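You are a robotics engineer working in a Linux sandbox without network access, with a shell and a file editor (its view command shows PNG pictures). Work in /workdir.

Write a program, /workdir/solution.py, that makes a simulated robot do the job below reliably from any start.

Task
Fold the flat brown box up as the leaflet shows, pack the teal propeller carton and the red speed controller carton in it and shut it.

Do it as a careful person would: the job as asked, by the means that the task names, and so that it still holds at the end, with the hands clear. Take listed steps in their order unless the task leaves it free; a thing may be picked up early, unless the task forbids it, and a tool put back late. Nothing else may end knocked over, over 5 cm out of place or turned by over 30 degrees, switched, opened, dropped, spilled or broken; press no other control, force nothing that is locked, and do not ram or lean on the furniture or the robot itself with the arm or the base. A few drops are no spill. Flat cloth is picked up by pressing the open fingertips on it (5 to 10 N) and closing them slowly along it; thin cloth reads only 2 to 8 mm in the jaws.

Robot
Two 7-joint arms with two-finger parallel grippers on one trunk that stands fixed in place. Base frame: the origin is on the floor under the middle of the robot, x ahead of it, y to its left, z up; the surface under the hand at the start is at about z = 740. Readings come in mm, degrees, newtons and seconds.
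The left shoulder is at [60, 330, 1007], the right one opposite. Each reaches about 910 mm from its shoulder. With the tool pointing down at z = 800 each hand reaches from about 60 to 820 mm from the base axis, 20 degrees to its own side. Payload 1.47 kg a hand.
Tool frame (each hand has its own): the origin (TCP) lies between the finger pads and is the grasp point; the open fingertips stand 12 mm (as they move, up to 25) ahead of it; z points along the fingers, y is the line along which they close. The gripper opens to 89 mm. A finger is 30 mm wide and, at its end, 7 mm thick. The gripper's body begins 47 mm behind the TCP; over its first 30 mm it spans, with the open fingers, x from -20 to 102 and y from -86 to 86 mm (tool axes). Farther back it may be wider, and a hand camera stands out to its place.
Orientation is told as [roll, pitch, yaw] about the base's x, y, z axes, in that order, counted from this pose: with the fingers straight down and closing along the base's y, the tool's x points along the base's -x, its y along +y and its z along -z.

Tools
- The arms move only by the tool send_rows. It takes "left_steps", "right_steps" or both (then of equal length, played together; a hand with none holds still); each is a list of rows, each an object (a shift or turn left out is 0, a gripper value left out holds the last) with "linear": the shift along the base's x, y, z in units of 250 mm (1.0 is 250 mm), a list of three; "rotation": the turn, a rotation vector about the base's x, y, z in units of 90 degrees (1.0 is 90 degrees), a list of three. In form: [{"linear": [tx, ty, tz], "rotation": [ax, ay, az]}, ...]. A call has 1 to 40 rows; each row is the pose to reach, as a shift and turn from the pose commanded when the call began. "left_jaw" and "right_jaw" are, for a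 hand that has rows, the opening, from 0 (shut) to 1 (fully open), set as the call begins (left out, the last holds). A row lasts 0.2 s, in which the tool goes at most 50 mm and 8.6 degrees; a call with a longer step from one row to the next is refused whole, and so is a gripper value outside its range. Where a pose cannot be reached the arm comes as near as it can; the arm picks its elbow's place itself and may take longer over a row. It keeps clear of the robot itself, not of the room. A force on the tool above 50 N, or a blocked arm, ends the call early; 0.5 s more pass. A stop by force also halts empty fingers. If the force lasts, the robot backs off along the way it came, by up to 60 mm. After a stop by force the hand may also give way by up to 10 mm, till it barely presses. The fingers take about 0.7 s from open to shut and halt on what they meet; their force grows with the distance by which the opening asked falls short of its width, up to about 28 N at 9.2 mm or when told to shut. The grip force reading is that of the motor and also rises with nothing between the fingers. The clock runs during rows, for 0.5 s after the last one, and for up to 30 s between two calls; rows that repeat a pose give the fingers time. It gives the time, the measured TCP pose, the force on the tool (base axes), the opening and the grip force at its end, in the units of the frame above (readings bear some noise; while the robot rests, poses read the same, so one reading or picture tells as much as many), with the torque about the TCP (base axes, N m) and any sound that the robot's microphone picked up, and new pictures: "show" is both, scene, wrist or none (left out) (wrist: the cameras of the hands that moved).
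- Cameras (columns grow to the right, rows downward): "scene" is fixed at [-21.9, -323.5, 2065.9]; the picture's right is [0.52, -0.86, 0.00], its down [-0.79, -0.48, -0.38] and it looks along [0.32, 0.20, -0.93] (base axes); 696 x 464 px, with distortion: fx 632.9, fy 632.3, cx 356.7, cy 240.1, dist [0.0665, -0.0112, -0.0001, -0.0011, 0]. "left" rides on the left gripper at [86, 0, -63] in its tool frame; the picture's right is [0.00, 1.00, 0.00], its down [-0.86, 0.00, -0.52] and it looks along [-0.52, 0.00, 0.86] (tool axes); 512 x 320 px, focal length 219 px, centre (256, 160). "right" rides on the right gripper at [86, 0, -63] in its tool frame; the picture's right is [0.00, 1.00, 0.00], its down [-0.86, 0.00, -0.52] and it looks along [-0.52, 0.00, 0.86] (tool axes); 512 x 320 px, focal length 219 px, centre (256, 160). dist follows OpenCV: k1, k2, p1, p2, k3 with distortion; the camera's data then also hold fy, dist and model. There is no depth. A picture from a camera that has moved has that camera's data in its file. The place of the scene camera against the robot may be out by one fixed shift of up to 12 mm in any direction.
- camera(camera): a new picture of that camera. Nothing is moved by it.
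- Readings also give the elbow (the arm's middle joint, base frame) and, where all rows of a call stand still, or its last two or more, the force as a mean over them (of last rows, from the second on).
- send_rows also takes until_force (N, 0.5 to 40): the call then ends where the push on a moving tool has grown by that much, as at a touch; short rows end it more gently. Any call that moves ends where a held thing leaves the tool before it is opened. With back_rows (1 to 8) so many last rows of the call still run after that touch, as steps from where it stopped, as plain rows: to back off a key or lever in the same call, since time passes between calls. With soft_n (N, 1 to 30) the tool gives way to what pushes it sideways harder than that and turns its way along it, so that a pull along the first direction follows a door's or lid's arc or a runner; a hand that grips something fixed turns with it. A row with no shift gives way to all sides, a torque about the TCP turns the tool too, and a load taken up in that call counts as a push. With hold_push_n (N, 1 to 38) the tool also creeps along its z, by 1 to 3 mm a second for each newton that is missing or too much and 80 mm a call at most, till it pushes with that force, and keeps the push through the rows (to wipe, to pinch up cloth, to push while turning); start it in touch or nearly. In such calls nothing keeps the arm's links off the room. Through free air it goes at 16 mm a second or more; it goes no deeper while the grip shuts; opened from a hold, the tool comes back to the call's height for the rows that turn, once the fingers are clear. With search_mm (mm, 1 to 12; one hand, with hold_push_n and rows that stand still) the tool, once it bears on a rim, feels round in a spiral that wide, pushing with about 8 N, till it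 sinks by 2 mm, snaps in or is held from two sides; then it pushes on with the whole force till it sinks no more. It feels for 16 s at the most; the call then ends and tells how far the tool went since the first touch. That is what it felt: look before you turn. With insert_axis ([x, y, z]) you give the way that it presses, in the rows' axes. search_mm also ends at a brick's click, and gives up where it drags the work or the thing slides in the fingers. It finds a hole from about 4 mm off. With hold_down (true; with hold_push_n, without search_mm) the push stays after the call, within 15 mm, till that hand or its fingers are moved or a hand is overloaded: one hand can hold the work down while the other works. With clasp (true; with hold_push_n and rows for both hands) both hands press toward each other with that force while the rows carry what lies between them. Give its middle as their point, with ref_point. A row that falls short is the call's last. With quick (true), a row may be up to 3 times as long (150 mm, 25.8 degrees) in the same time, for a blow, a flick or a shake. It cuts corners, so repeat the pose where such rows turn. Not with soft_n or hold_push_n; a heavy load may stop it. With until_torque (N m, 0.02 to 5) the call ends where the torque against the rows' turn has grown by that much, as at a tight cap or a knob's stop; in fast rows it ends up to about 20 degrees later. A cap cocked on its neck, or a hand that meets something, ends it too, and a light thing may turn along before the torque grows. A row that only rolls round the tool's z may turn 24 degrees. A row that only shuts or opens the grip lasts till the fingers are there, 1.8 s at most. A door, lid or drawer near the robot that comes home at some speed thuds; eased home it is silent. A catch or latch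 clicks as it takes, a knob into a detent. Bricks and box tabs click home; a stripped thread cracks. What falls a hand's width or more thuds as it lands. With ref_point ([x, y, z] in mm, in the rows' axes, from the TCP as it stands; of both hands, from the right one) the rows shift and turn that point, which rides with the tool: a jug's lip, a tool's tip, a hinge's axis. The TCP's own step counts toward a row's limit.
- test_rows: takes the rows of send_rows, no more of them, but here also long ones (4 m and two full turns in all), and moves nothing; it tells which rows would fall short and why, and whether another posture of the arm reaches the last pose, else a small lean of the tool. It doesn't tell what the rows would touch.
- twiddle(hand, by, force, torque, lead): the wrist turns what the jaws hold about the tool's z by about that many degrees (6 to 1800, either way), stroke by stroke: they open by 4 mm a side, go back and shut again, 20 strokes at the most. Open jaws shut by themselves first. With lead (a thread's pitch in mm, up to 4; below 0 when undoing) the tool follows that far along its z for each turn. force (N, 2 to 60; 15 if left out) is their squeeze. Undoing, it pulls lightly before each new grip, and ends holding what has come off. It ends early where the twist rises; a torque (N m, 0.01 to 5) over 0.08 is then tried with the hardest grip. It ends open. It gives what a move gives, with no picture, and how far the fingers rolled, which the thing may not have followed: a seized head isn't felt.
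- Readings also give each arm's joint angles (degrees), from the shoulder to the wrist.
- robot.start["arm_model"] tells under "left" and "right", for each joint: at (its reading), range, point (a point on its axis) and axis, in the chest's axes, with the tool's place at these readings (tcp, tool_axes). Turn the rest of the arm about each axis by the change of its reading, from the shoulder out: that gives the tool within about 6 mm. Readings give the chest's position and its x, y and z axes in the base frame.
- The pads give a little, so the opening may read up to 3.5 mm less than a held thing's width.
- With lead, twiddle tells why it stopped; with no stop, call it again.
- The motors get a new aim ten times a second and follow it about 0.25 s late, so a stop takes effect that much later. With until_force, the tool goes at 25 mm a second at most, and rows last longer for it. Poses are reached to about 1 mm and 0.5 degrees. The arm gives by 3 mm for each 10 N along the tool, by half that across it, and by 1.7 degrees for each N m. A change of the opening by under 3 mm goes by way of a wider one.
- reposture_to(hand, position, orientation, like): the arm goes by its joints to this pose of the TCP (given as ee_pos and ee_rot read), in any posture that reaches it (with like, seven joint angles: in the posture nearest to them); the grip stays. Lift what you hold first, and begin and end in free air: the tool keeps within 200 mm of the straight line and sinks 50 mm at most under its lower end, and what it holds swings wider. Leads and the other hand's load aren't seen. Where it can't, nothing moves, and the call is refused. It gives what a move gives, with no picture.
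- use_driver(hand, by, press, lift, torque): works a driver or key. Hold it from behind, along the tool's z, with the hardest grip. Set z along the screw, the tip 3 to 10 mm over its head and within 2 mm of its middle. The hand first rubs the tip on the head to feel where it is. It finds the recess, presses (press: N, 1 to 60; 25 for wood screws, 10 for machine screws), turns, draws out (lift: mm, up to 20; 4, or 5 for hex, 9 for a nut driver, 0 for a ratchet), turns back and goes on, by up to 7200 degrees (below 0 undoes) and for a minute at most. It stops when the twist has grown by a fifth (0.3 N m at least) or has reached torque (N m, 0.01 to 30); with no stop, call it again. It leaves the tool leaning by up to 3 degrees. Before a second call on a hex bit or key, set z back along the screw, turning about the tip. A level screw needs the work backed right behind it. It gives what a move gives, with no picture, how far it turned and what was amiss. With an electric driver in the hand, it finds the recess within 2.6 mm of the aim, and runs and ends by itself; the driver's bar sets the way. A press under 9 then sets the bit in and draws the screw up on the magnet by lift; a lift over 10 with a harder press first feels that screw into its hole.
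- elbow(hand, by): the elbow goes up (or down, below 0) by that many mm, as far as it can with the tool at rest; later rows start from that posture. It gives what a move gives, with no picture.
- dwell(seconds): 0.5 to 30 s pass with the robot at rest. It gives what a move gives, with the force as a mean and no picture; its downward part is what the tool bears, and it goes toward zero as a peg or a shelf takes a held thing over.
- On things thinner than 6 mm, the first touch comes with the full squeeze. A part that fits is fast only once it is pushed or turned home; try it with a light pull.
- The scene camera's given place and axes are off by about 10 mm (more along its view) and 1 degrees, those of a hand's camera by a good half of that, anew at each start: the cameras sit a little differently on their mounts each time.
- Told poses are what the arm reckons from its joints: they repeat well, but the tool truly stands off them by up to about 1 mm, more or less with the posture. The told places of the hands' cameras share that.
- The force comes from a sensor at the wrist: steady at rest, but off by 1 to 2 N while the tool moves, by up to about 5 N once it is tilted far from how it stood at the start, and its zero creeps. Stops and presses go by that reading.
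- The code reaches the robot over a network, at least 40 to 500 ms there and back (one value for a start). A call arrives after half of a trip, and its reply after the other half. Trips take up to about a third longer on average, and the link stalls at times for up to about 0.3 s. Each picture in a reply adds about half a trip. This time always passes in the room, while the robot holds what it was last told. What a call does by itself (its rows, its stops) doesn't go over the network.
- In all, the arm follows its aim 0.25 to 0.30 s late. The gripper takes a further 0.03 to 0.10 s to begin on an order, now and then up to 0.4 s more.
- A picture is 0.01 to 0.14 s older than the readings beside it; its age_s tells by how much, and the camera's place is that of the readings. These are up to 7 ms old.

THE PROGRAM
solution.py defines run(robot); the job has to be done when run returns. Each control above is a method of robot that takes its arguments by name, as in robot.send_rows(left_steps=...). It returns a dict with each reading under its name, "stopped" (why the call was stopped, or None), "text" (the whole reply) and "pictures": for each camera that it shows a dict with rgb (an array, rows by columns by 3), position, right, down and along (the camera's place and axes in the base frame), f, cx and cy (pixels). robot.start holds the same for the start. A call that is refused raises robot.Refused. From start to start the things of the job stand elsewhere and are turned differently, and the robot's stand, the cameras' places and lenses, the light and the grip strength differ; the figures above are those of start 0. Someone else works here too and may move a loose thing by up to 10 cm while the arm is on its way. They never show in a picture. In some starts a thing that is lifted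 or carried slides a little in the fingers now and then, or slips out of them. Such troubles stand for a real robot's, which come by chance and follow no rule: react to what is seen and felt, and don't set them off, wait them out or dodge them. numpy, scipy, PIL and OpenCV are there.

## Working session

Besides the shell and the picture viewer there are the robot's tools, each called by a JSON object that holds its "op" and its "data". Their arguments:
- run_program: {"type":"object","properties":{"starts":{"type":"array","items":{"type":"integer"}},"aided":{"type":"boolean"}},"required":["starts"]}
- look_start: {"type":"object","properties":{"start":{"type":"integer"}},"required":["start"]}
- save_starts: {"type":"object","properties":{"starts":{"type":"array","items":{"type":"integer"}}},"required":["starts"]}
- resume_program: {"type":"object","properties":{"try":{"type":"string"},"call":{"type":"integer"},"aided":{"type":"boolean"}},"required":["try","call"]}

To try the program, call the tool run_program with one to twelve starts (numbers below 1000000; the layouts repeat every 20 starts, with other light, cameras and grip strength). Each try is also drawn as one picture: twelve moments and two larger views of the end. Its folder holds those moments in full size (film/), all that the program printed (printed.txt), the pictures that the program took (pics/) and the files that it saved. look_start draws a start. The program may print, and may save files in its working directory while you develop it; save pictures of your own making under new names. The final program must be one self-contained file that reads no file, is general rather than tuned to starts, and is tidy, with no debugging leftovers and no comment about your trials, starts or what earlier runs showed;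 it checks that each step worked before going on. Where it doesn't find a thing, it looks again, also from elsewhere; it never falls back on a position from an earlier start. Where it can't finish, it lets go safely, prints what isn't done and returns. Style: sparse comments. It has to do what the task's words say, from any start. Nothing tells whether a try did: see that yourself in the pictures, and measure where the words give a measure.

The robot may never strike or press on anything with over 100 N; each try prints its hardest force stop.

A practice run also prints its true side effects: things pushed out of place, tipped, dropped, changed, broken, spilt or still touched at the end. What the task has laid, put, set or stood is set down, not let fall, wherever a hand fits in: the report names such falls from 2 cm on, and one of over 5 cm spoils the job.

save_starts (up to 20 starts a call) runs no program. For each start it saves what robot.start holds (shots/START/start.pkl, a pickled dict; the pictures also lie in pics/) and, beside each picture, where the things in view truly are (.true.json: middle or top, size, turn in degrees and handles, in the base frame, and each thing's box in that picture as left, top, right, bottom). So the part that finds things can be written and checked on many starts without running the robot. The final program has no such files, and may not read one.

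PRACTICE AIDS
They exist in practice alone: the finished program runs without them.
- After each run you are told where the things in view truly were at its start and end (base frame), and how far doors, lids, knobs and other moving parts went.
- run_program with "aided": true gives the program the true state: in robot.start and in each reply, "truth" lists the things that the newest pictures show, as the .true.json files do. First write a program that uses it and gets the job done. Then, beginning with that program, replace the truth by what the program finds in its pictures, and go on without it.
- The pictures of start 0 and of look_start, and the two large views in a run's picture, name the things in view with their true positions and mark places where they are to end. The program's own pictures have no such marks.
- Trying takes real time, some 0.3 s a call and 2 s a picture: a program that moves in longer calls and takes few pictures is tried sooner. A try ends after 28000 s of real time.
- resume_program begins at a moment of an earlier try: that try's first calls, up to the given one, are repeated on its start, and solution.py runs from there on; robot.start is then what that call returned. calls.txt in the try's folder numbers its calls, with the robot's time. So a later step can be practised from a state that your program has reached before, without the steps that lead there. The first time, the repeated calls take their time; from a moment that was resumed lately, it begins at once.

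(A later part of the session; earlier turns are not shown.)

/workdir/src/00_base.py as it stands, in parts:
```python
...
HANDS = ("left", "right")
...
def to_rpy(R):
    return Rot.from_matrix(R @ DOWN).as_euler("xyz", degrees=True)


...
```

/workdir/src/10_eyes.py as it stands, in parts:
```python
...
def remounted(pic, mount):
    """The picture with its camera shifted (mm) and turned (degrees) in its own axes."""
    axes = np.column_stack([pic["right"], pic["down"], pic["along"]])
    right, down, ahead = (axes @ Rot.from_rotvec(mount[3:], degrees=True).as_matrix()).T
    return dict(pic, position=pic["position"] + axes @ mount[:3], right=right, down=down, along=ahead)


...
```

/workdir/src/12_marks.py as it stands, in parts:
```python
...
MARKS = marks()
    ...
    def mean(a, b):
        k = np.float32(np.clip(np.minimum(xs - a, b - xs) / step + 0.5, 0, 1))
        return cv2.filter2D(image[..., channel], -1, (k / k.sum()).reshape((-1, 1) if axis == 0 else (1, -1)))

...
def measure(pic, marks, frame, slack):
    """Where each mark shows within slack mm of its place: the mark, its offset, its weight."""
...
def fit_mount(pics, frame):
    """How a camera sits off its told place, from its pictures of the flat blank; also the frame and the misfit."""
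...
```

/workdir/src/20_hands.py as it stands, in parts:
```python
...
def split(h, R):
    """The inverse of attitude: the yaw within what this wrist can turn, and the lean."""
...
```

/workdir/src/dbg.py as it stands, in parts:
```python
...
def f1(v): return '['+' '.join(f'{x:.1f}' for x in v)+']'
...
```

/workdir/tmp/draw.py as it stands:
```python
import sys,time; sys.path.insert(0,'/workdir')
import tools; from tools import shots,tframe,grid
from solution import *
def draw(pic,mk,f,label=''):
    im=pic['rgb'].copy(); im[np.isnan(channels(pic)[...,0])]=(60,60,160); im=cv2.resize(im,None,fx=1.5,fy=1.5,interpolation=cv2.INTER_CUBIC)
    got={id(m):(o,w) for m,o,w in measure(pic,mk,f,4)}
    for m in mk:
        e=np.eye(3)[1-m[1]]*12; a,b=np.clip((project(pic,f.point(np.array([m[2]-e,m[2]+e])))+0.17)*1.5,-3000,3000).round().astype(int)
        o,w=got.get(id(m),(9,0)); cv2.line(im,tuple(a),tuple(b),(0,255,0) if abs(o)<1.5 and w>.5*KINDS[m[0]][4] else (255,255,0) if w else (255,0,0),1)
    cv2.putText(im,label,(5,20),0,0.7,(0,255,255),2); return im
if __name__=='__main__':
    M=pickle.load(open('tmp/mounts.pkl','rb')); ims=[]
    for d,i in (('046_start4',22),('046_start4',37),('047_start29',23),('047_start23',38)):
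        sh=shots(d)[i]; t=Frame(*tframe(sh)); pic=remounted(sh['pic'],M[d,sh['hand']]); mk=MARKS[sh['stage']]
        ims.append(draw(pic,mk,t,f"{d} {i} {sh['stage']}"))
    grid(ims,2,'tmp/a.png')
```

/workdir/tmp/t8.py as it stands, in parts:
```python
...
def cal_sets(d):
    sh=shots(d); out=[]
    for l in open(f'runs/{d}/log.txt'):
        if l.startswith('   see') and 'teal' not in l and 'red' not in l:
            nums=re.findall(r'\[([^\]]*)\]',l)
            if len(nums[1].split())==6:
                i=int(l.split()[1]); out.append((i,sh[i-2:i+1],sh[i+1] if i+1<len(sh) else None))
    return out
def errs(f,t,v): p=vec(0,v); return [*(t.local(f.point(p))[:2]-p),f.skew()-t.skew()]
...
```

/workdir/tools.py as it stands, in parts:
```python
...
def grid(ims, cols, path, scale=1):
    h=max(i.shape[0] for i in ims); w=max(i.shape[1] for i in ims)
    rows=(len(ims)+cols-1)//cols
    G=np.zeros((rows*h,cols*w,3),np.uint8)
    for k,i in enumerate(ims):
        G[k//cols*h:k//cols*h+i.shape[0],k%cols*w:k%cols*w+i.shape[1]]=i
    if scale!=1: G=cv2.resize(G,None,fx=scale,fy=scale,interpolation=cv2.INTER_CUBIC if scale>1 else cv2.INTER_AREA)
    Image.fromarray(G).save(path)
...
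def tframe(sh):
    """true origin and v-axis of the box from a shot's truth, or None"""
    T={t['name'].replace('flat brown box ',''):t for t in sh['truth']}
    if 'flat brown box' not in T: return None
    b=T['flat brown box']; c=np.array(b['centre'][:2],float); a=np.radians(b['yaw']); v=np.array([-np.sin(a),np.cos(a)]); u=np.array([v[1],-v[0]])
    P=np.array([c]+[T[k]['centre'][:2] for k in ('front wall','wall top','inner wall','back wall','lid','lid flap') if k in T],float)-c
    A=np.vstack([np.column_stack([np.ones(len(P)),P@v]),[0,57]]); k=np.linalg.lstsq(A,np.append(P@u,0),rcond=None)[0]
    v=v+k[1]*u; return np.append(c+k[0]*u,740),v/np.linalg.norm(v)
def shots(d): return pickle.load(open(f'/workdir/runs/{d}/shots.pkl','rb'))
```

```bash
cd /workdir && cat > tmp/t9.py <<'E'
import sys; sys.path.insert(0,'/workdir'); sys.path.insert(0,'/workdir/tmp')
from t8 import *
from draw import draw
from tools import grid
i,shs,nxt=cal_sets('065_start44')[1]
pics=[s['pic'] for s in shs]; t=tframe(shs[-1])
m,f,mis=fit_mount(pics,t); print(f1(m),mis,f1(errs(f,t,60)))
marks=[k for k in MARKS['flat'] if k[0] in ('crease','double')]
for p in pics:
    fo=measure(remounted(p,m),marks,f,5)
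    print('u',' '.join(f"({k[2][0]:.0f},{k[2][1]:.0f}){o:+.1f}" for k,o,w in fo if k[1]==0))
    d={}
    for k,o,w in fo:
        if k[1]==1: d.setdefault(round(k[2][1]),[]).append((k[2][0],o))
    print('v',{k:' '.join(f'{o:+.1f}' for _,o in sorted(v)) for k,v in d.items()})
grid([cv2.resize(draw(remounted(p,m),MARKS['flat'],f),(640,400),interpolation=cv2.INTER_AREA) for p in pics],2,'tmp/a.png')
for s in shs: print(f1(s['pose'][0]),f1(to_rpy(s['pose'][1])),s['pic']['f'],s['pic'].get('age_s'),[ (t['centre'],t.get('tilt')) for t in s['truth'] if t['name']=='flat brown box'])
E
python3 tmp/t9.py
```

```text
[-1.0 -7.1 -11.5 -0.1 0.7 -1.8] 0.5735133011384048 [-1.1 2.6 1.6]
u (86,-52)+1.0 (-86,-52)+0.3 (86,-17)+0.3 (-86,-17)+0.2 (86,17)-0.1 (-86,17)+0.8 (86,52)+0.9 (-86,52)+1.0 (82,151)+2.0 (-82,151)-0.5 (82,183)+2.0 (-82,183)+0.1 (82,214)+2.6 (-82,214)-0.7
v {-128: '+0.6 +1.6 +1.5 +1.2 +0.2', -77: '+0.9 +0.7', 73: '-0.4', -73: '+0.5 +0.1', 77: '-1.2 -0.3 -0.1 +0.7 +0.0', 127: '+1.3 +0.6 +0.1 -0.2 -0.7'}
u (86,-52)+0.2 (86,-17)+0.1 (-86,-17)-1.9 (-86,17)-1.7 (-86,52)-1.6 (82,151)+0.1 (-82,151)-1.3 (82,183)+0.1 (82,214)+0.4 (82,246)+0.1
v {-128: '-0.8 -0.8 -0.2 -1.3', -77: '+0.1', 73: '+0.0 -0.6', -73: '+0.2', 77: '-1.5 -0.8 -0.6 +0.1 -0.8', 127: '-0.7 -0.9 -0.7 -1.5 -1.3', 269: '+1.0 +0.0 -0.8'}
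u (86,-52)+0.6 (-86,-52)-0.8 (86,-17)-1.0 (-86,-17)-0.6 (86,17)-1.1 (-86,17)-0.9 (86,52)-0.2 (-86,52)-0.8 (82,151)+0.7 (-82,151)+0.5 (82,183)+0.2 (-82,183)+0.4 (82,214)-0.0 (-82,214)-0.4 (82,246)-0.5 (-82,246)-0.4
v {-128: '-0.5 +1.5 +0.4 +2.4 +1.3', -77: '+0.3 -0.6', 73: '+0.0 +0.9', -73: '-0.1 +1.2', 77: '-1.0 +0.2 -0.1 +1.6 +0.9', 127: '+0.6 -0.2 -0.1 -0.2 -0.1', 269: '+0.0 +0.9 +0.7 +0.2'}
[368.5 113.0 920.8] [-0.1 20.0 89.9] 218.6 0.124 [([369.0, 93.0, 742.0], 0)]
[423.5 154.0 959.8] [0.1 20.0 179.8] 218.6 0.115 [([369.0, 93.0, 742.0], 0)]
[390.3 323.9 930.3] [-0.3 -0.2 -90.1] 218.6 0.102 [([369.0, 93.0, 742.0], 0)]
```

View /workdir/tmp/a.png

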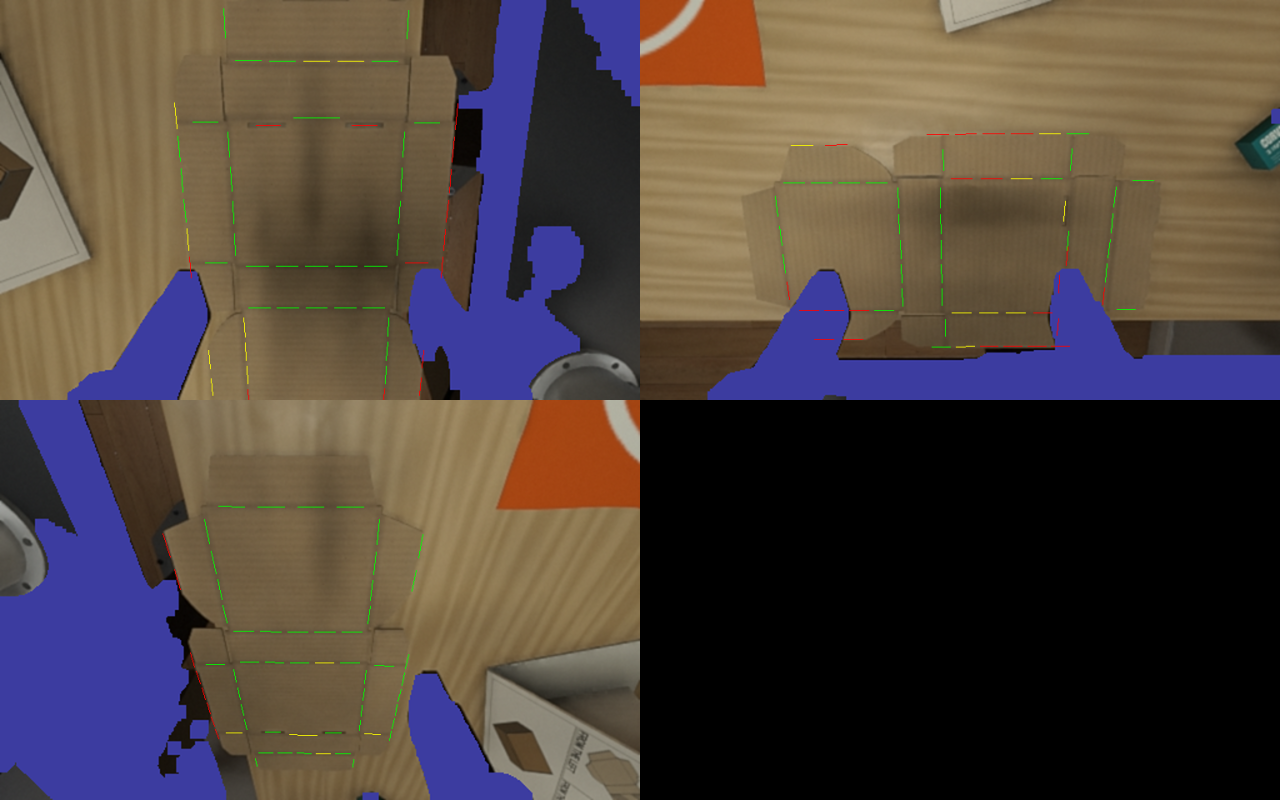

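```bash
cd /workdir && cat > tmp/t10.py <<'E'
import sys; sys.path.insert(0,'/workdir'); sys.path.insert(0,'/workdir/tmp')
from t8 import *
for d in sorted(os.listdir('runs')):
    if d[:3] in('054','055','056','058','060','065'):
        S=shots(d); D=[]
        for s in S:
            p,R=s['pose']; D.append(R.T@(s['pic']['position']-p))
        D=np.array(D); hs=np.array([s['hand'] for s in S]); r=np.concatenate([np.linalg.norm(D[hs==h]-np.median(D[hs==h],0),axis=1) for h in HANDS])
        e=[l.split('err')[-1].strip() for l in open(f'runs/{d}/log.txt') if l.startswith('   see') and 'teal' not in l and 'red' not in l and len(re.findall(r'\[([^\]]*)\]',l)[1].split())==6]
        print(d,f'{np.median(r):.2f} {np.percentile(r,90):.2f} {r.max():.2f}',f"age {np.mean([s['pic'].get('age_s',0) for s in S]):.2f}",*e)
E
python3 tmp/t10.py
```

```text
054_start30 0.27 0.44 0.48 age 0.04
054_start32 0.59 1.13 1.86 age 0.03 [-0.9 0.3 -0.2] [-1.9 0.6 0.3]
054_start33 0.76 1.64 2.33 age 0.04 [-0.3 -1.1 -0.3] [-1.7 -1.2 0.2]
054_start46 0.43 1.41 1.80 age 0.04 [-0.4 0.5 -0.1] [-1.9 0.0 0.2]
055_start30 0.37 1.60 1.89 age 0.04
055_start34 0.45 1.31 1.67 age 0.03
055_start36 0.42 1.06 1.75 age 0.04 [-0.4 -0.7 -0.4] [-0.4 -1.9 0.2]
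055_start37 0.57 1.14 2.03 age 0.03 [1.3 -0.1 -0.1] [-1.0 0.8 0.1]
055_start38 0.49 1.68 2.33 age 0.13 [0.0 0.2 -0.3] [-0.8 -1.3 0.3]
055_start39 0.70 0.99 1.49 age 0.03 [-1.9 -2.3 -0.0] [-1.0 -0.5 0.5]
056_start20 0.53 0.87 1.93 age 0.03 [-0.7 -0.9 -0.1] [-0.8 -0.9 0.2]
056_start23 0.78 1.21 1.65 age 0.03 [-0.7 0.4 -0.4] [-0.7 0.8 -0.1]
056_start24 0.39 1.49 2.21 age 0.13 [-1.3 -0.7 -0.2] [1.3 -1.3 -0.3]
056_start25 0.67 1.35 1.72 age 0.03 [-0.5 -0.4 -0.2] [-1.6 1.3 -0.1]
056_start30 0.38 1.42 1.78 age 0.04 [-1.6 -0.0 -0.3] [-1.1 -0.8 0.2]
056_start34 0.31 0.75 1.24 age 0.04
058_start20 0.51 0.94 1.24 age 0.03 [-0.9 -0.7 -0.3] [-1.3 -0.7 0.4]
058_start24 0.66 1.40 1.47 age 0.13 [-1.2 -0.7 -0.1] [-0.5 -1.1 0.5]
058_start28 0.60 1.84 2.55 age 0.04 [-0.6 -0.9 -0.3] [-1.1 -1.6 0.3]
058_start30 0.52 1.70 2.60 age 0.04 [-1.2 -0.5 -0.0] [-1.5 -1.2 0.3]
058_start34 0.68 1.13 1.84 age 0.04 [1.3 -1.1 0.1] [0.4 0.2 0.6]
058_start55 0.47 1.21 1.53 age 0.10 [0.0 -1.2 -0.1] [-0.7 0.2 0.2]
060_start24 0.55 1.38 1.68 age 0.12 [-1.2 -0.7 -0.1] [-0.2 -1.1 0.4]
060_start27 0.77 1.29 1.83 age 0.03 [-1.1 0.9 -0.2] [-0.5 -0.8 0.3]
060_start29 0.44 1.40 2.19 age 0.04 [-0.1 0.3 -0.3] [0.2 -1.2 0.4]
060_start34 0.45 1.24 2.01 age 0.04 [1.4 -1.2 0.1] [1.0 0.3 0.4]
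060_start44 0.46 1.26 1.96 age 0.11 [-0.5 0.5 -0.3] [-3.7 2.1 0.9]
060_start54 0.48 1.54 2.32 age 0.03 [-0.5 -0.7 0.2] [-0.1 -0.9 0.3]
065_start20 0.46 1.06 1.60 age 0.03 [-1.3 0.1 -0.4] [-0.8 -0.2 0.2]
065_start34 0.48 1.30 2.06 age 0.04 [0.4 -1.1 -0.2] [0.6 0.4 0.5]
065_start44 0.55 1.34 1.98 age 0.11 [-0.1 1.3 -0.1] [-5.1 3.1 1.6]
065_start54 0.55 1.43 2.37 age 0.03 [-1.3 -0.9 -0.0] [0.2 -0.8 0.2]
065_start55 0.43 1.06 1.94 age 0.10 [0.2 -1.2 0.1] [-1.1 0.2 0.3]
```

```bash
cd /workdir && wc -l src/*.py && cat src/30_sight.py
```

```text
  151 src/00_base.py
   67 src/05_shape.py
  121 src/10_eyes.py
  179 src/12_marks.py
  167 src/20_hands.py
  159 src/30_sight.py
  569 src/40_job.py
   84 src/dbg.py
   10 src/exp.py
   12 src/quiet.py
 1519 total
class Sight(Hands):
    """Finds the box and the cartons with the hands' cameras."""

    def __init__(self, robot):
        super().__init__(robot)
        self.mount = {h: np.zeros(6) for h in HANDS}
        self.stage = "flat"
        self.edge = self.edge_pics = self.clutter = None
        self.cartons = {}

    def picture(self, h):
        return remounted(self.robot.camera(camera=h)["pictures"][h], self.mount[h])

    def park(self, h):
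        y = 430 if h == "left" else -210
        if abs(self.arms.cmd[h][0][1]) < abs(y) - 60 or self.arms.cmd[h][0][2] < self.table + 150:
            self.fly(h, (vec(440, y, self.table + 210), attitude(X)), over=170)

    def view(self, h, spot, cam, height, lean=20.0):
        """A picture of the spot from this height, the camera leading toward cam."""
        R = attitude(cam, -lean * cam)
        p = vec(spot[0], spot[1], self.table + height)
        p -= cam * ((R @ (86, 0, -63)) @ cam - (height + 100) * math.tan(math.radians(20 - lean)))
        wrist = p - 247 * R[:, 2] - SHOULDERS[h]
        p[0] += max(0, math.sqrt(max(0, 330 ** 2 - wrist[1] ** 2)) - wrist[0])
        self.fly(h, (p, R), 89, over=min(height, 170), exact=False)
        return self.picture(h)

    def stand_by(self, h, aside=0.0):
        e = self.end_of(h)
        v, high = {"open": (185, 190), "packed": (120, 170)}.get(self.stage, (185, 140)) if e > 0 else (-130, 140)
        self.fly(h, self.tip((aside, v, high), (0, e), jaw=89), 89, over=high + 10, exact=False)

    # ---- the box ----

    def locate(self, pic, wide):
        """Updates the box's frame from a picture; gives how far it has moved, or None if it does not show."""
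        marks = MARKS[self.stage]
        score, frame = search(pic, marks, self.box, 16, np.arange(-4.5, 5, 1.5))
        if wide:
            far = search(pic, marks, self.box, 130, np.arange(-33, 34, 1.5))
            score, frame = far if far[0] > 1.25 * score else (score, frame)
        frame, support = refine(pic, marks, frame)
        self.note(frame, score, support)
        if support.min() < 2 or support.sum() < 7:
            return None
        moved = np.linalg.norm(frame.point(OUTLINE) - self.box.point(OUTLINE), axis=1).max()
        self.box = frame
        return moved

    def track(self, h):
        """Looks at the box from this hand's end of it, again if it has moved or does not show."""
        for tries, aside in enumerate((0, 0, -35, 35, 0)):
            self.stand_by(h, aside)
            moved = self.locate(self.picture(h), wide=tries > 1 or not self.pressing)
            if moved is not None and moved < 30:
                return
        raise Unfinished("the box is not to be seen")

    def find_box(self, h, v, height):
        """Looks down on the box around v, from other places if need be; gives the picture."""
        self.park(other(h))
        for dx, dy in ((0, 0), (0, 0), (40, -50), (-40, 50), (0, -120), (0, 0)):
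            pic = self.view(h, self.box.point((0, v)) + (dx, dy, 0), X, height)
            moved = self.locate(pic, wide=True)
            if moved is not None and moved < 45:
                return pic
        raise Unfinished("the box is not to be seen")

    def overview(self, h, x, y, lean=31):
        self.fly(h, (vec(x, y, self.table + 280), attitude(X, -lean * X)), 89, over=280, exact=False)
        return self.picture(h)

    def survey(self):
        """Finds the bench's edge, what stands on the bench, the blank and the cartons."""
        for h, y, elbow_y in (("right", -170, -295), ("left", 200, 350)):
            self.arms.reposture(h, (vec(440, y, self.table + 280), attitude(X, -20 * X)), READY, elbow_y)
        self.edge_pics = [self.overview("left", 440, 200, 20), self.overview("right", 440, -170, 20)]
        self.edge = bench_edge(self.edge_pics, self.table)
        x = max(self.edge + 190, 490)
        pics = [self.overview("right", x, -170), self.overview("left", x, 200)]
        self.clutter = clutter(pics, self.edge, self.table)
        self.deepest = min([points[:, 0].min() for points, room in self.clutter if room > 50], default=self.edge + 360) - 60
        for y in (200, 330, 70):
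            pic = pics[1] if y == 200 else self.overview("left", x, y)
            (rival, _), (score, self.box) = sorted((find_blank(pic, Frame((self.edge + 180, y, self.table), v)) for v in (Y, -Y)),
                                                   key=lambda found: found[0])
            self.note(self.box, score, [9, rival])
            if score > max(22, 1.25 * rival):
                break
        else:
            raise Unfinished("the flat box was not found")
        for name in CARTONS:
            if not any(self.see_carton(pic, name, 0.75) for pic in pics):
                self.find_carton(name)

    def calibrate(self):
        """Finds how each camera sits on its hand from three views of the flat blank."""
        for h in HANDS[::-1]:
            self.park(other(h))
            out = Y if h == "left" else -Y
            for _ in range(3):
                self.mount[h] = np.zeros(6)
                middle = self.box.point((0, 60))
                pics = [self.view(h, middle + dy * out, cam, height, lean)
                        for cam, lean, dy, height in ((-out, 20, -100, 180), (X, 20, 0, 220), (out, 0, 150, 190))]
                self.locate(pics[-1], wide=True)
                mount, frame, misfit = fit_mount(pics, self.box)
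                self.note(frame, misfit, mount)
                if misfit < 0.8:
                    self.mount[h], self.box = mount, frame
                    break
            else:
                raise Unfinished(f"the {h} camera's views of the blank do not agree")
        self.log("edge", "left", self.edge)
        self.edge = bench_edge([remounted(pic, self.mount[h]) for pic, h in zip(self.edge_pics, HANDS)], self.table)

    # ---- the cartons ----

    def see_carton(self, pic, name, good=0.85):
        """Updates a carton's place from a picture; tells whether it showed whole."""
        for middle, patch in blobs(pic, name, self.table)[:3]:
            if middle[0] > self.edge - 20 and not patch[[0, -1]].any() and not patch[:, [0, -1]].any():
                carton, match = fit_carton(pic, name, self.table, middle, patch)
                self.note(carton, name, match)
                if match > good:
                    self.cartons[name] = carton
                    return True
        return False

    def find_carton(self, name, near=None):
        """Looks at a carton from close by, searching the bench if it is not where it was."""
        if near is None and name in self.cartons:
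            near = self.cartons[name].frame.origin
        places = [(150, -200), (330, -200), (150, 0), (330, 0), (150, -290)]
        while True:
            for aside in (0, 90) if near is not None else ():
                pic = self.view("right", near + aside * unit((420, -150, 0) - near * (1, 1, 0)), X, 160, np.interp(near[0], (450, 600), (0, 20)))
                if self.see_carton(pic, name):
                    return self.cartons[name]
            if not places:
                raise Unfinished(f"the {name} carton was not found")
            dx, y = places.pop(0)
            seen = blobs(self.overview("right", max(self.edge + dx, 490), y), name, self.table)
            near = next((middle for middle, _ in seen if middle[0] > self.edge - 20 and abs(middle[1]) < 520), None)

    def packed(self, pic, name):
        return any(np.all(np.abs(self.box.local(middle)[:2]) < (72, 62)) for middle, _ in blobs(pic, name, self.table + CARD))

    def looks_shut(self):
        """Tells whether the lid lies level with the rims and a slit shows between it and the front wall."""
        h = self.hand_at(1)
        self.park(other(h))
        for aside in (0, -35, 35):
            self.stand_by(h, aside)
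            pic = self.picture(h)
            if self.locate(pic, wide=False) is not None and len(measure(pic, SLIT, self.box, 3)) > 2:
                return True
        return False
```

```bash
cd /workdir && cat src/dbg.py src/exp.py build.sh sum.py && cat src/00_base.py src/20_hands.py
```

```text
import pickle
SHORT={'left side':'sL','right side':'sR','left front ear':'efL','right front ear':'efR','left back ear':'ebL','right back ear':'ebR','front wall':'fw','wall top':'top','inner wall':'in','back wall':'bw','lid':'lid','left lid wing':'wL','right lid wing':'wR','lid flap':'flap'}
DEEP=set(); SEEN={}; SHOTS=[]; SAID={}
def things(r): return {t['name'].replace('flat brown box ',''):t for t in r.get('truth',[])}
def angles(r):
    T=things(r); out=[]
    for k,s in SHORT.items():
        if k in T and abs(T[k]['now']-SAID.get(k,0))>=1.5: out.append(f"{s}={T[k]['now']:.0f}"); SAID[k]=T[k]['now']
    return ' '.join(out)
def true_frame(r):
    T=things(r); b=T['flat brown box']; c=vec(*b['centre']); c[2]=740
    return Frame(c,turn(Z,b['yaw'])@Y)
def notes(r): return [l[:170] for l in r['text'].split('\n') if any(w in l for w in ('short','leant','sound','click','heard','left the','slid','clear of'))]
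def f1(v): return '['+' '.join(f'{x:.1f}' for x in v)+']'
def _log(self,tag,h,*more):
    r=self.arms.last
    if tag in DEEP: r=dict(r,truth=self.robot.camera(camera='scene')['truth']+r['truth'])
    p,R=self.arms.pose(h); b=things(r).get('flat brown box')
    print(f"{r['t']:.0f}s",tag,h[0],*[f'{m:.1f}' if isinstance(m,float) else m for m in more],(r['stopped'] or '')[:7],*((f1(self.box.local(p+reach(self.arms.width(h))*R[:,2])),'F',f1(self.felt(h))) if self.box else ()),angles(r),
          *(('H',f1(self.felt(other(h))),f1(self.box.local(self.arms.pose(other(h))[0]))) if other(h) in self.pressing else ()),
          *(('box',f1(self.box.local(b['centre'])[:2]),round((b['yaw']-math.degrees(math.atan2(-self.box.axes[0,1],self.box.axes[1,1]))+180)%360-180),b['tilt'] or '') if b and self.box else ()))
Hands.log=_log
def _picture(self,h):
    r=self.robot.camera(camera=h); pic=r['pictures'][h]; SEEN.update(things(r))
    SHOTS.append(dict(hand=h,stage=self.stage,pic=pic,pose=self.arms.pose(h),truth=r.get('truth',[]),t=self.arms.last['t'],pressing=set(self.pressing),mount=self.mount[h],guess=self.box and (self.box.origin,self.box.axes[:,1])))
    return remounted(pic,self.mount[h])
Sight.picture=_picture
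def tframe(sh):
    T=things(sh)
    if 'flat brown box' not in T: return None
    b=T['flat brown box']; c=np.array(b['centre'][:2],float); a=np.radians(b['yaw']); v=np.array([-np.sin(a),np.cos(a)]); u=np.array([v[1],-v[0]])
    P=np.array([c]+[T[k]['centre'][:2] for k in ('front wall','wall top','inner wall','back wall','lid','lid flap') if k in T],float)-c
    A=np.vstack([np.column_stack([np.ones(len(P)),P@v]),[0,57]]); k=np.linalg.lstsq(A,np.append(P@u,0),rcond=None)[0]
    return Frame(np.append(c+k[0]*u,740),v+k[1]*u)
def _note(self,f,a,b):
    sh=SHOTS[-1]; head=f"   see {len(SHOTS)-1} {sh['hand'][0]} {self.stage}"
    if isinstance(f,Carton):
        t=[t for k,t in things(sh).items() if k.startswith(a)]; e=''
        if t:
            t=t[0]; yaw=t['yaw']+(0 if t['size'][0]>t['size'][1] else 90)
            e='err '+f1([*(f.frame.origin-t['centre'])[:2],(math.degrees(math.atan2(f.frame.axes[1,1],f.frame.axes[0,1]))-yaw+90)%180-90])
        print(head,a,f.size[2],f1(f.frame.origin[:2]),f'{b:.2f}',e)
    else:
        t=tframe(sh); e=''
        if t: p=t.local(sh['pose'][0])[:2].clip(-200,200); e='err '+f1([*(t.local(f.point(p))[:2]-p),f.skew()-t.skew()])
        print(head,f1([*f.origin[:2],f.skew()]),f'{a:.1f}',f1(b),e)
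Sight.note=_note
def quiet(f):
    import io,contextlib,traceback
    def g(robot):
        buf=io.StringIO(); SEEN.update(things(robot.start))
        try:
            with contextlib.redirect_stdout(buf):
                try: f(robot)
                except Exception: print(traceback.format_exc()[-700:])
        finally:
            buf.write(str({k:v for k,v in NEED.items() if v>600})+str({k:v for k,v in ELB.items() if v<-345})+'\n')
            open("log.txt","w").write(buf.getvalue()); pickle.dump(SHOTS,open("shots.pkl","wb"))
    return g
def resumed(robot,S,stage=None,pressing=(),held_at=None):
    j=Job(robot); j.stage=stage or S['stage']; j.pressing={h:(j.arms.pose(h)[0]+5*Z,j.arms.pose(h)[1]) for h in pressing}; j.held_at=held_at; j.push=vec(0,0,31)
    j.mount={h:np.array(m) for h,m in zip(HANDS,S['mount'])}; j.edge=S['edge']; j.box=Frame((*S['box'][:2],740),S['box'][2:]); j.clutter=[]
    return j
SH={'left':vec(60,330,1007),'right':vec(60,-330,1007)}; NEED={}; ELB={}
def need(h,p,R):
    f=p-247*R[:,2]-SH[h]; a=f@R[:,2]; r=np.linalg.norm(f-a*R[:,2])
    return math.hypot(a,r-76)
_go=Arms.go
def go2(self,*a,**k):
    import sys
    out=_go(self,*a,**k); f=sys._getframe(1)
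    while f.f_code.co_name in ('move','fly','go','travel'): f=f.f_back
    for h in HANDS:
        if k.get(h) is not None: NEED[f.f_code.co_name]=max(NEED.get(f.f_code.co_name,0),round(need(h,*self.cmd[h])))
    ELB[f.f_code.co_name]=min(ELB.get(f.f_code.co_name,0),round(self.last['right_elbow'][1]))
    n=[l for l in notes(self.last) if 'click' not in l]
    if n or (self.last['stopped'] and 'until_force' not in k) or 'above 50' in self.last['text']: print('  !',f"{self.last['t']:.0f}s",f.f_code.co_name,n,(self.last['stopped'] or '')[:90 if 'limit at' not in self.last['text'] else 400])
    return out
Arms.go=go2
_rep=Arms.reposture; REP=[]
def rep2(self,h,pose,*a):
    b=self.last; _rep(self,h,pose,*a)
    print(f"{self.last['t']:.0f}s",'repost',h[0],'refused' if b is self.last else '',round(b[h+'_elbow'][1]),round(self.last[h+'_elbow'][1]),f1(self.pose(h)[0]-pose[0]),np.round(self.last[h+'_joint angles']).astype(int),notes(self.last) or '')
Arms.reposture=rep2
_run=run; _init=Job.__init__; JOB=[]; _gu=Job.give_up
def init2(self,robot): _init(self,robot); JOB.append(self)
def gu2(self):
    import traceback; print(traceback.format_exc()[-500:]); _gu(self)
Job.__init__=init2; Job.give_up=gu2
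@quiet
def run(robot):
    DEEP.update(("swing","upright","entered","free"))
    try: _run(robot)
    finally: j=JOB[-1]; print('edge',j.edge,[(r,f1(p.min(0)-(j.edge,0)),f1(p.max(0)-(j.edge,0))) for p,r in j.clutter or []])
cd /workdir; : > solution.py; for f in src/[0-9]*.py src/dbg.py src/exp.py; do cat $f >> solution.py; printf '\n\n' >> solution.py; done; python3 -m py_compile solution.py
import sys,glob,re
n=int(sys.argv[1]); 
for d in sorted(glob.glob('/workdir/runs/*'))[-n:]:
    L=open(d+'/log.txt').read().split('\n'); print('==',d[14:],len(L),'lines'); cal=0; cnt={}
    for l in L:
        m=re.match(r'\d+s (\w+) ',l)
        if m: cnt[m.group(1)]=cnt.get(m.group(1),0)+1
        if l.startswith('   see'):
            nums=re.findall(r'\[([^\]]*)\]',l); e=re.search(r'err \[(.*)\]',l)
            carton='teal' in l or 'red' in l
            if not carton and len(nums[1].split())==6: 
                cal+=1; mis=float(l.split(']')[1].split()[0])
                if mis>0.5 or e and max(abs(float(x)) for x in e.group(1).split())>2.5: print(l[:130])
                continue
            if carton:
                if float(l.split(']')[1].split()[0])<0.8 or e and max(abs(float(x)) for x in e.group(1).split())>(5 if cal>1 else 12): print(l[:130])
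                continue
            sup=[float(x) for x in nums[1].split()]
            bad=min(sup)<2.6
            if e:
                u,v,a=map(float,e.group(1).split()); lim=3.2 if cal>1 else 14
                bad|=abs(u)>lim or abs(v)>lim+(2.5 if re.search(' (lid|wing|wings|open) ',l) else 0) or abs(a)>1.6
            if bad: print(l[:130])
        elif l.startswith('  !'): print(l[:130])
        elif m and ('refused' in l or 'leant' in l or m.group(1) in ('place','home','topped','fly') or m.group(1)=='down' and abs(float(l.split()[4]))>3): print(l[:150])
        elif not m and l.strip() and not l.startswith('    '): print(l[:40 if l.startswith('edge') else 170])
    print('  ',{k:v for k,v in cnt.items() if k in('shoved','hold','preload','swept','ear','wedge','flap','rolled','eased','gripped','down','repost')})
import contextlib
import math
import re
import numpy as np
import cv2
from scipy.optimize import least_squares, minimize
from scipy.spatial.transform import Rotation as Rot

DOWN = np.diag([-1.0, 1.0, -1.0])
X, Y, Z = np.eye(3)
HANDS = ("left", "right")
SHOULDERS = {"left": np.array([60.0, 330, 1007]), "right": np.array([60.0, -330, 1007])}
READY = np.array([20.0, -25, 0, 140, 0, 50, 20])  # elbow up, the camera ahead of the hand


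def vec(*a):
    return np.array(a, float)


def unit(v):
    v = np.asarray(v, float)
    return v / np.linalg.norm(v)


def turn(axis, deg):
    return Rot.from_rotvec(unit(axis) * math.radians(deg)).as_matrix()


def rotvec(R):
    return np.degrees(Rot.from_matrix(R).as_rotvec())


def from_rpy(rpy):
    return Rot.from_euler("xyz", rpy, degrees=True).as_matrix() @ DOWN


def to_rpy(R):
    return Rot.from_matrix(R @ DOWN).as_euler("xyz", degrees=True)


def blend(a, b, s):
    w = Rot.from_matrix(b[1] @ a[1].T).as_rotvec()
    return a[0] + (b[0] - a[0]) * s, Rot.from_rotvec(w * s).as_matrix() @ a[1]


def stop_row(why):
    row = re.search(r"row (\d+)", why)
    return int(row.group(1)) if row else 1


def linkage(model, angles):
    """The elbow, the TCP and the tool's axes at these joint angles, in the chest's frame."""
    R, t, joints = np.eye(3), np.zeros(3), []
    for at, point, axis, angle in zip(model["at"], np.array(model["point"]), model["axis"], angles):
        joints.append(R @ point + t)
        S = turn(axis, angle - at)
        R, t = R @ S, R @ (point - S @ point) + t
    return joints[3], R @ model["tcp"] + t, R @ np.transpose(model["tool_axes"])


class Arms:
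    """Absolute poses (position, rotation matrix) on top of the relative rows."""

    def __init__(self, robot):
        self.robot = robot
        self.last = robot.start
        self.cmd = {h: self.pose(h) for h in HANDS}
        self.heard = []

    def pose(self, h):
        return np.array(self.last[h + "_ee_pos"], float), from_rpy(self.last[h + "_ee_rot"])

    def force(self, h):
        return np.array(self.last[h + "_wrist_force"], float)

    def width(self, h):
        return self.last[h + "_width"]

    def reposture(self, h, pose, like, elbow_y):
        """Goes to the pose by the joints, starting from the angles like, with the elbow near elbow_y."""
        model, chest = self.robot.start["arm_model"][h], np.array(self.last["chest position"])

        def misses(q):
            elbow, p, R = linkage(model, q)
            return np.hstack([p + chest - pose[0], 4 * rotvec(R @ pose[1].T), 0.3 * (elbow[1] - elbow_y), 0.03 * (q - like)])

        low, high = np.transpose(model["range"])
        angles = least_squares(misses, np.clip(like, low + 1, high - 1), bounds=(low, high)).x
        try:
            self.last = self.robot.reposture_to(hand=h, position=pose[0].tolist(), orientation=to_rpy(pose[1]).tolist(),
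                                                like=angles.tolist())
            self.cmd[h] = self.pose(h)
        except self.robot.Refused:
            pass

    def rows(self, h, poses):
        p0, R0 = self.cmd[h]
        return [{"linear": ((p - p0) / 250).tolist(), "rotation": (rotvec(R @ R0.T) / 90).tolist()} for p, R in poses]

    def steps(self, ways, mm, deg):
        """Cuts the ways into rows of at most mm and deg, the hands keeping step."""
        ways = {h: [self.cmd[h]] + w for h, w in ways.items()}
        path = {h: [] for h in ways}
        for i in range(max(len(w) for w in ways.values()) - 1):
            n = max(max(np.linalg.norm(w[i + 1][0] - w[i][0]) / mm,
                        np.linalg.norm(rotvec(w[i + 1][1] @ w[i][1].T)) / deg) for w in ways.values())
            n = max(1, math.ceil(n - 1e-6))
            for h, w in ways.items():
                path[h] += [blend(w[i], w[i + 1], k / n) for k in range(1, n + 1)]
        return path

    def go(self, left=None, right=None, jaw=None, mm=40.0, deg=8.0, hold=0, **opts):
        """Passes through the poses given for each hand; jaw is in mm. Gives the reason if it is stopped."""
        ways = {h: w if isinstance(w, list) else [w] for h, w in (("left", left), ("right", right)) if w is not None}
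        for h in jaw or {}:
            ways.setdefault(h, [self.cmd[h]])
        legs = max(len(w) for w in ways.values()) + hold
        ways = {h: w + w[-1:] * (legs - len(w)) for h, w in ways.items()}
        while any(ways.values()):
            path, n = self.steps(ways, mm, deg), 40
            for h, p in path.items():
                n = min([n] + [k for k, q in enumerate(p) if np.linalg.norm(rotvec(q[1] @ self.cmd[h][1].T)) > 150])
            args = {h + "_steps": self.rows(h, p[:n]) for h, p in path.items()}
            args.update({h + "_jaw": float(np.clip(w / 89.0, 0, 1)) for h, w in (jaw or {}).items()})
            idle = {h: self.pose(h) for h in HANDS if h not in path}
            self.last = self.robot.send_rows(**args, **opts)
            for sounds in re.findall(r"heard: (.*)", self.last["text"]):
                self.heard += re.findall(r"\w+", sounds)
            for h in path:
                self.cmd[h] = self.reached(h, path[h][:n])
            why = self.last["stopped"]
            if why:
                self.cmd.update(idle)
            if why and "left the tool" in why:
                n, why = max(1, stop_row(why) - 1), None
            if why:
                return why
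            ways = {h: p[n:] for h, p in path.items()}

    def reached(self, h, rows):
        why = self.last["stopped"]
        if not why:
            short = f"{h} hand out of reach" in self.last["text"]
            (p, R), give = self.pose(h), np.linalg.norm(self.force(h))
            off = max(np.linalg.norm(p - rows[-1][0]), np.linalg.norm(rotvec(R @ rows[-1][1].T)))
            return (p, R) if short and off > 1.5 + 0.5 * give else rows[-1]
        if "on the row's line" not in why:
            return self.pose(h)
        rows = [self.cmd[h]] + rows[:stop_row(why)]
        fine = [blend(a, b, s) for a, b in zip(rows[-5:], rows[-5:][1:]) for s in np.linspace(0, 1, 21)]
        return min(fine, key=lambda q: np.linalg.norm(q[0] - self.pose(h)[0]))
def reach(jaw):
    """How far the fingertips stand ahead of the TCP at this opening."""
    return math.sqrt(55.0 ** 2 - (jaw / 2 - 9) ** 2) - 29.8


def attitude(cam, lean=(0, 0, 0)):
    """Fingers down, the camera toward cam, the wrist leant toward lean by its length in degrees."""
    x = unit([cam[0], cam[1], 0])
    R = np.column_stack([x, np.cross(-Z, x), -Z])
    deg = np.linalg.norm(lean)
    return turn(np.cross(Z, lean), deg) @ R if deg > 1e-6 else R


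def split(h, R):
    """The inverse of attitude: the yaw within what this wrist can turn, and the lean."""
    axis = np.cross(Z, -R[:, 2])
    s = np.linalg.norm(axis)
    deg = math.degrees(math.atan2(s, -R[2, 2]))
    lean = np.cross(axis, Z) / s * deg if s > 1e-6 else np.zeros(3)
    x = (turn(axis, -deg) @ R if s > 1e-6 else R)[:, 0]
    low = -35 if h == "left" else -325
    return (math.degrees(math.atan2(-x[1], -x[0])) - low) % 360 + low, lean


def other(h):
    return "left" if h == "right" else "right"


class Hands:
    """Moves of the fingertips, given in the box's frame."""

    def __init__(self, robot):
        self.robot = robot
        self.arms = Arms(robot)
        self.jaw = {h: self.arms.width(h) for h in HANDS}
        self.pressing = {}
        self.push = None
        self.table = 740.0
        self.box = None
        self.deepest = 1000.0

    def move(self, h, way=None, jaw=None, **opts):
        if jaw is not None:
            self.jaw[h] = jaw
        why = self.arms.go(**{h: way}, jaw=None if jaw is None else {h: jaw}, **opts)
        if why and other(h) in self.pressing:  # a stop slackens both arms
            self.bear_down(other(h))
        return why

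    def shifted(self, h, d):
        return self.arms.cmd[h][0] + d, self.arms.cmd[h][1]

    def route(self, h, goal, over):
        """Up, across and down; from or to a place deep on the bench it goes round in front of the leaflet."""
        (p0, R0), (p1, R1) = self.arms.cmd[h], goal
        z = self.table + over
        a, b = vec(p0[0], p0[1], max(p0[2], z)), vec(p1[0], p1[1], max(p1[2], z))
        way, end = [(a, R0)], [goal]
        if abs(a[1] - b[1]) > 120 and not self.pressing:
            if a[0] > self.deepest:
                a = vec(self.deepest, *a[1:])
                way.append((a, R0))
            if b[0] > self.deepest:
                end.insert(0, (b, R1))
                b = vec(self.deepest, *b[1:])
        (y0, l0), (y1, l1) = split(h, R0), split(h, R1)
        n = max(1, math.ceil(abs(y1 - y0) / 45))
        for s in np.arange(1, n + 1) / n:
            way.append((a + (b - a) * s, attitude(turn(Z, y0 + (y1 - y0) * s) @ -X, l0 + (l1 - l0) * s)))
        return way + end

    def mind_elbow(self, h):
        """Keeps the elbow up; the right one also inside its shoulder, since a wall may be close on that side."""
        arms = self.arms
        if abs(arms.last[h + "_elbow"][1]) > (400 if h == "right" else 520):
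            arms.last = self.robot.elbow(hand=h, by=200)
        if h == "right" and arms.last["right_elbow"][1] < -338 and arms.cmd[h][0][2] > self.table + 90:
            arms.reposture(h, arms.cmd[h], np.array(arms.last["right_joint angles"]), -295)

    def travel(self, h, way, jaw=None, mm=40.0):
        """Follows a route in stretches, minding the elbow in between."""
        outer = h == "right" and min(p[1] for p, _ in way) < -150
        if outer:
            way = self.arms.steps({h: way}, 110, 46)[h]
        while way:
            n = 1 if outer else 3 if len(way) == 3 else 2
            self.mind_elbow(h)
            why = self.move(h, way[:n], jaw, mm=mm)
            if why:
                return why
            way = way[n:]

    def fly(self, h, goal, jaw=None, over=110, exact=True):
        self.let_go(h)
        way = self.route(h, goal, over)
        if jaw is not None and abs(jaw - self.jaw[h]) > 1 and way[0][0][2] > self.arms.cmd[h][0][2] + 1:
            self.move(h, way.pop(0))
        why = self.travel(h, way, jaw)
        if exact and not why and np.linalg.norm(self.arms.pose(h)[0] - goal[0]) > 1.5:
            self.arms.cmd[h] = self.arms.pose(h)
            why = self.move(h, goal)
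        if why or np.linalg.norm(self.arms.pose(h)[0] - goal[0]) > (6 if exact else 120):
            self.log("fly", h, self.arms.last[h + "_joint angles"], goal[0])
            raise Unfinished(f"the {h} hand did not get to its place")

    def tip(self, p, cam, lean=(0, 0), jaw=0.0, pad=None, frame=None):
        """The pose with the fingertips' middle at p, or the tip of the pad on the side given."""
        frame = frame or self.box
        R = attitude(frame.way(cam), frame.way(lean))
        q = frame.point(p) - reach(jaw) * R[:, 2]
        if pad is not None:
            q -= np.sign(R[:, 1] @ frame.way(pad)) * R[:, 1] * jaw / 2
        return q, R

    def felt(self, h):
        return self.arms.force(h) @ self.box.axes

    def above(self, h, pose):
        return (self.arms.pose(h)[0] - pose[0])[2]

    def end_of(self, h):
        """+1 for the hand at the lid's end of the box, -1 for the hand at its front."""
        return 1 if (self.box.axes[1, 1] > 0) == (h == "left") else -1

    def hand_at(self, end):
        return "left" if self.end_of("left") == end else "right"

    def feel(self, h, at, z, depth=2.0):
        """Presses lightly on a surface expected at height z; gives the height at which it is met, or None."""
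        free = self.felt(h)[2]
        stopped = self.move(h, at(z - depth), mm=4, hold=2, until_force=15)
        if stopped or self.felt(h)[2] - free > 1.5:
            return self.above(h, at(0))

    def press(self, h, at, z, push, start=11):
        """Sets the shut fingers on the surface expected at height z and keeps pressing straight down on it."""
        self.fly(h, at(z + start), jaw=0, over=max(110, z + start + 40))
        free = self.felt(h)
        if start > 12:
            self.move(h, at(z + 8), mm=6)
        met = self.feel(h, at, z, 1.0)
        met = self.feel(h, at, z, 4.5) if met is None else met
        self.log("touch", h, met)
        if met is None or abs(met - z) > 5:
            self.move(h, self.shifted(h, 60 * Z))
            return False
        self.pressing[h], self.push = at(met + 3), free + push * Z
        self.move(h, at(met - 0.35 * push), mm=4, hold=1)
        self.bear_down(h)
        self.log("hold", h)
        return self.holds(h)

    def bear_down(self, h):
        for _ in range(7):
            error = self.felt(h) - self.push
            if np.abs(error).max() < 2.5:
                break
            self.move(h, self.shifted(h, self.box.way(np.clip(0.4 * error, -5, 5))), mm=4, hold=1)
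        self.log("eased", h, _)

    def holds(self, h):
        return h in self.pressing and self.felt(h)[2] > self.push[2] - 14

    def let_go(self, h, away=100 * Z):
        if h in self.pressing:
            p, R = self.pressing.pop(h)
            self.move(h, [(p, R), (p + away, R)], mm=16)
```

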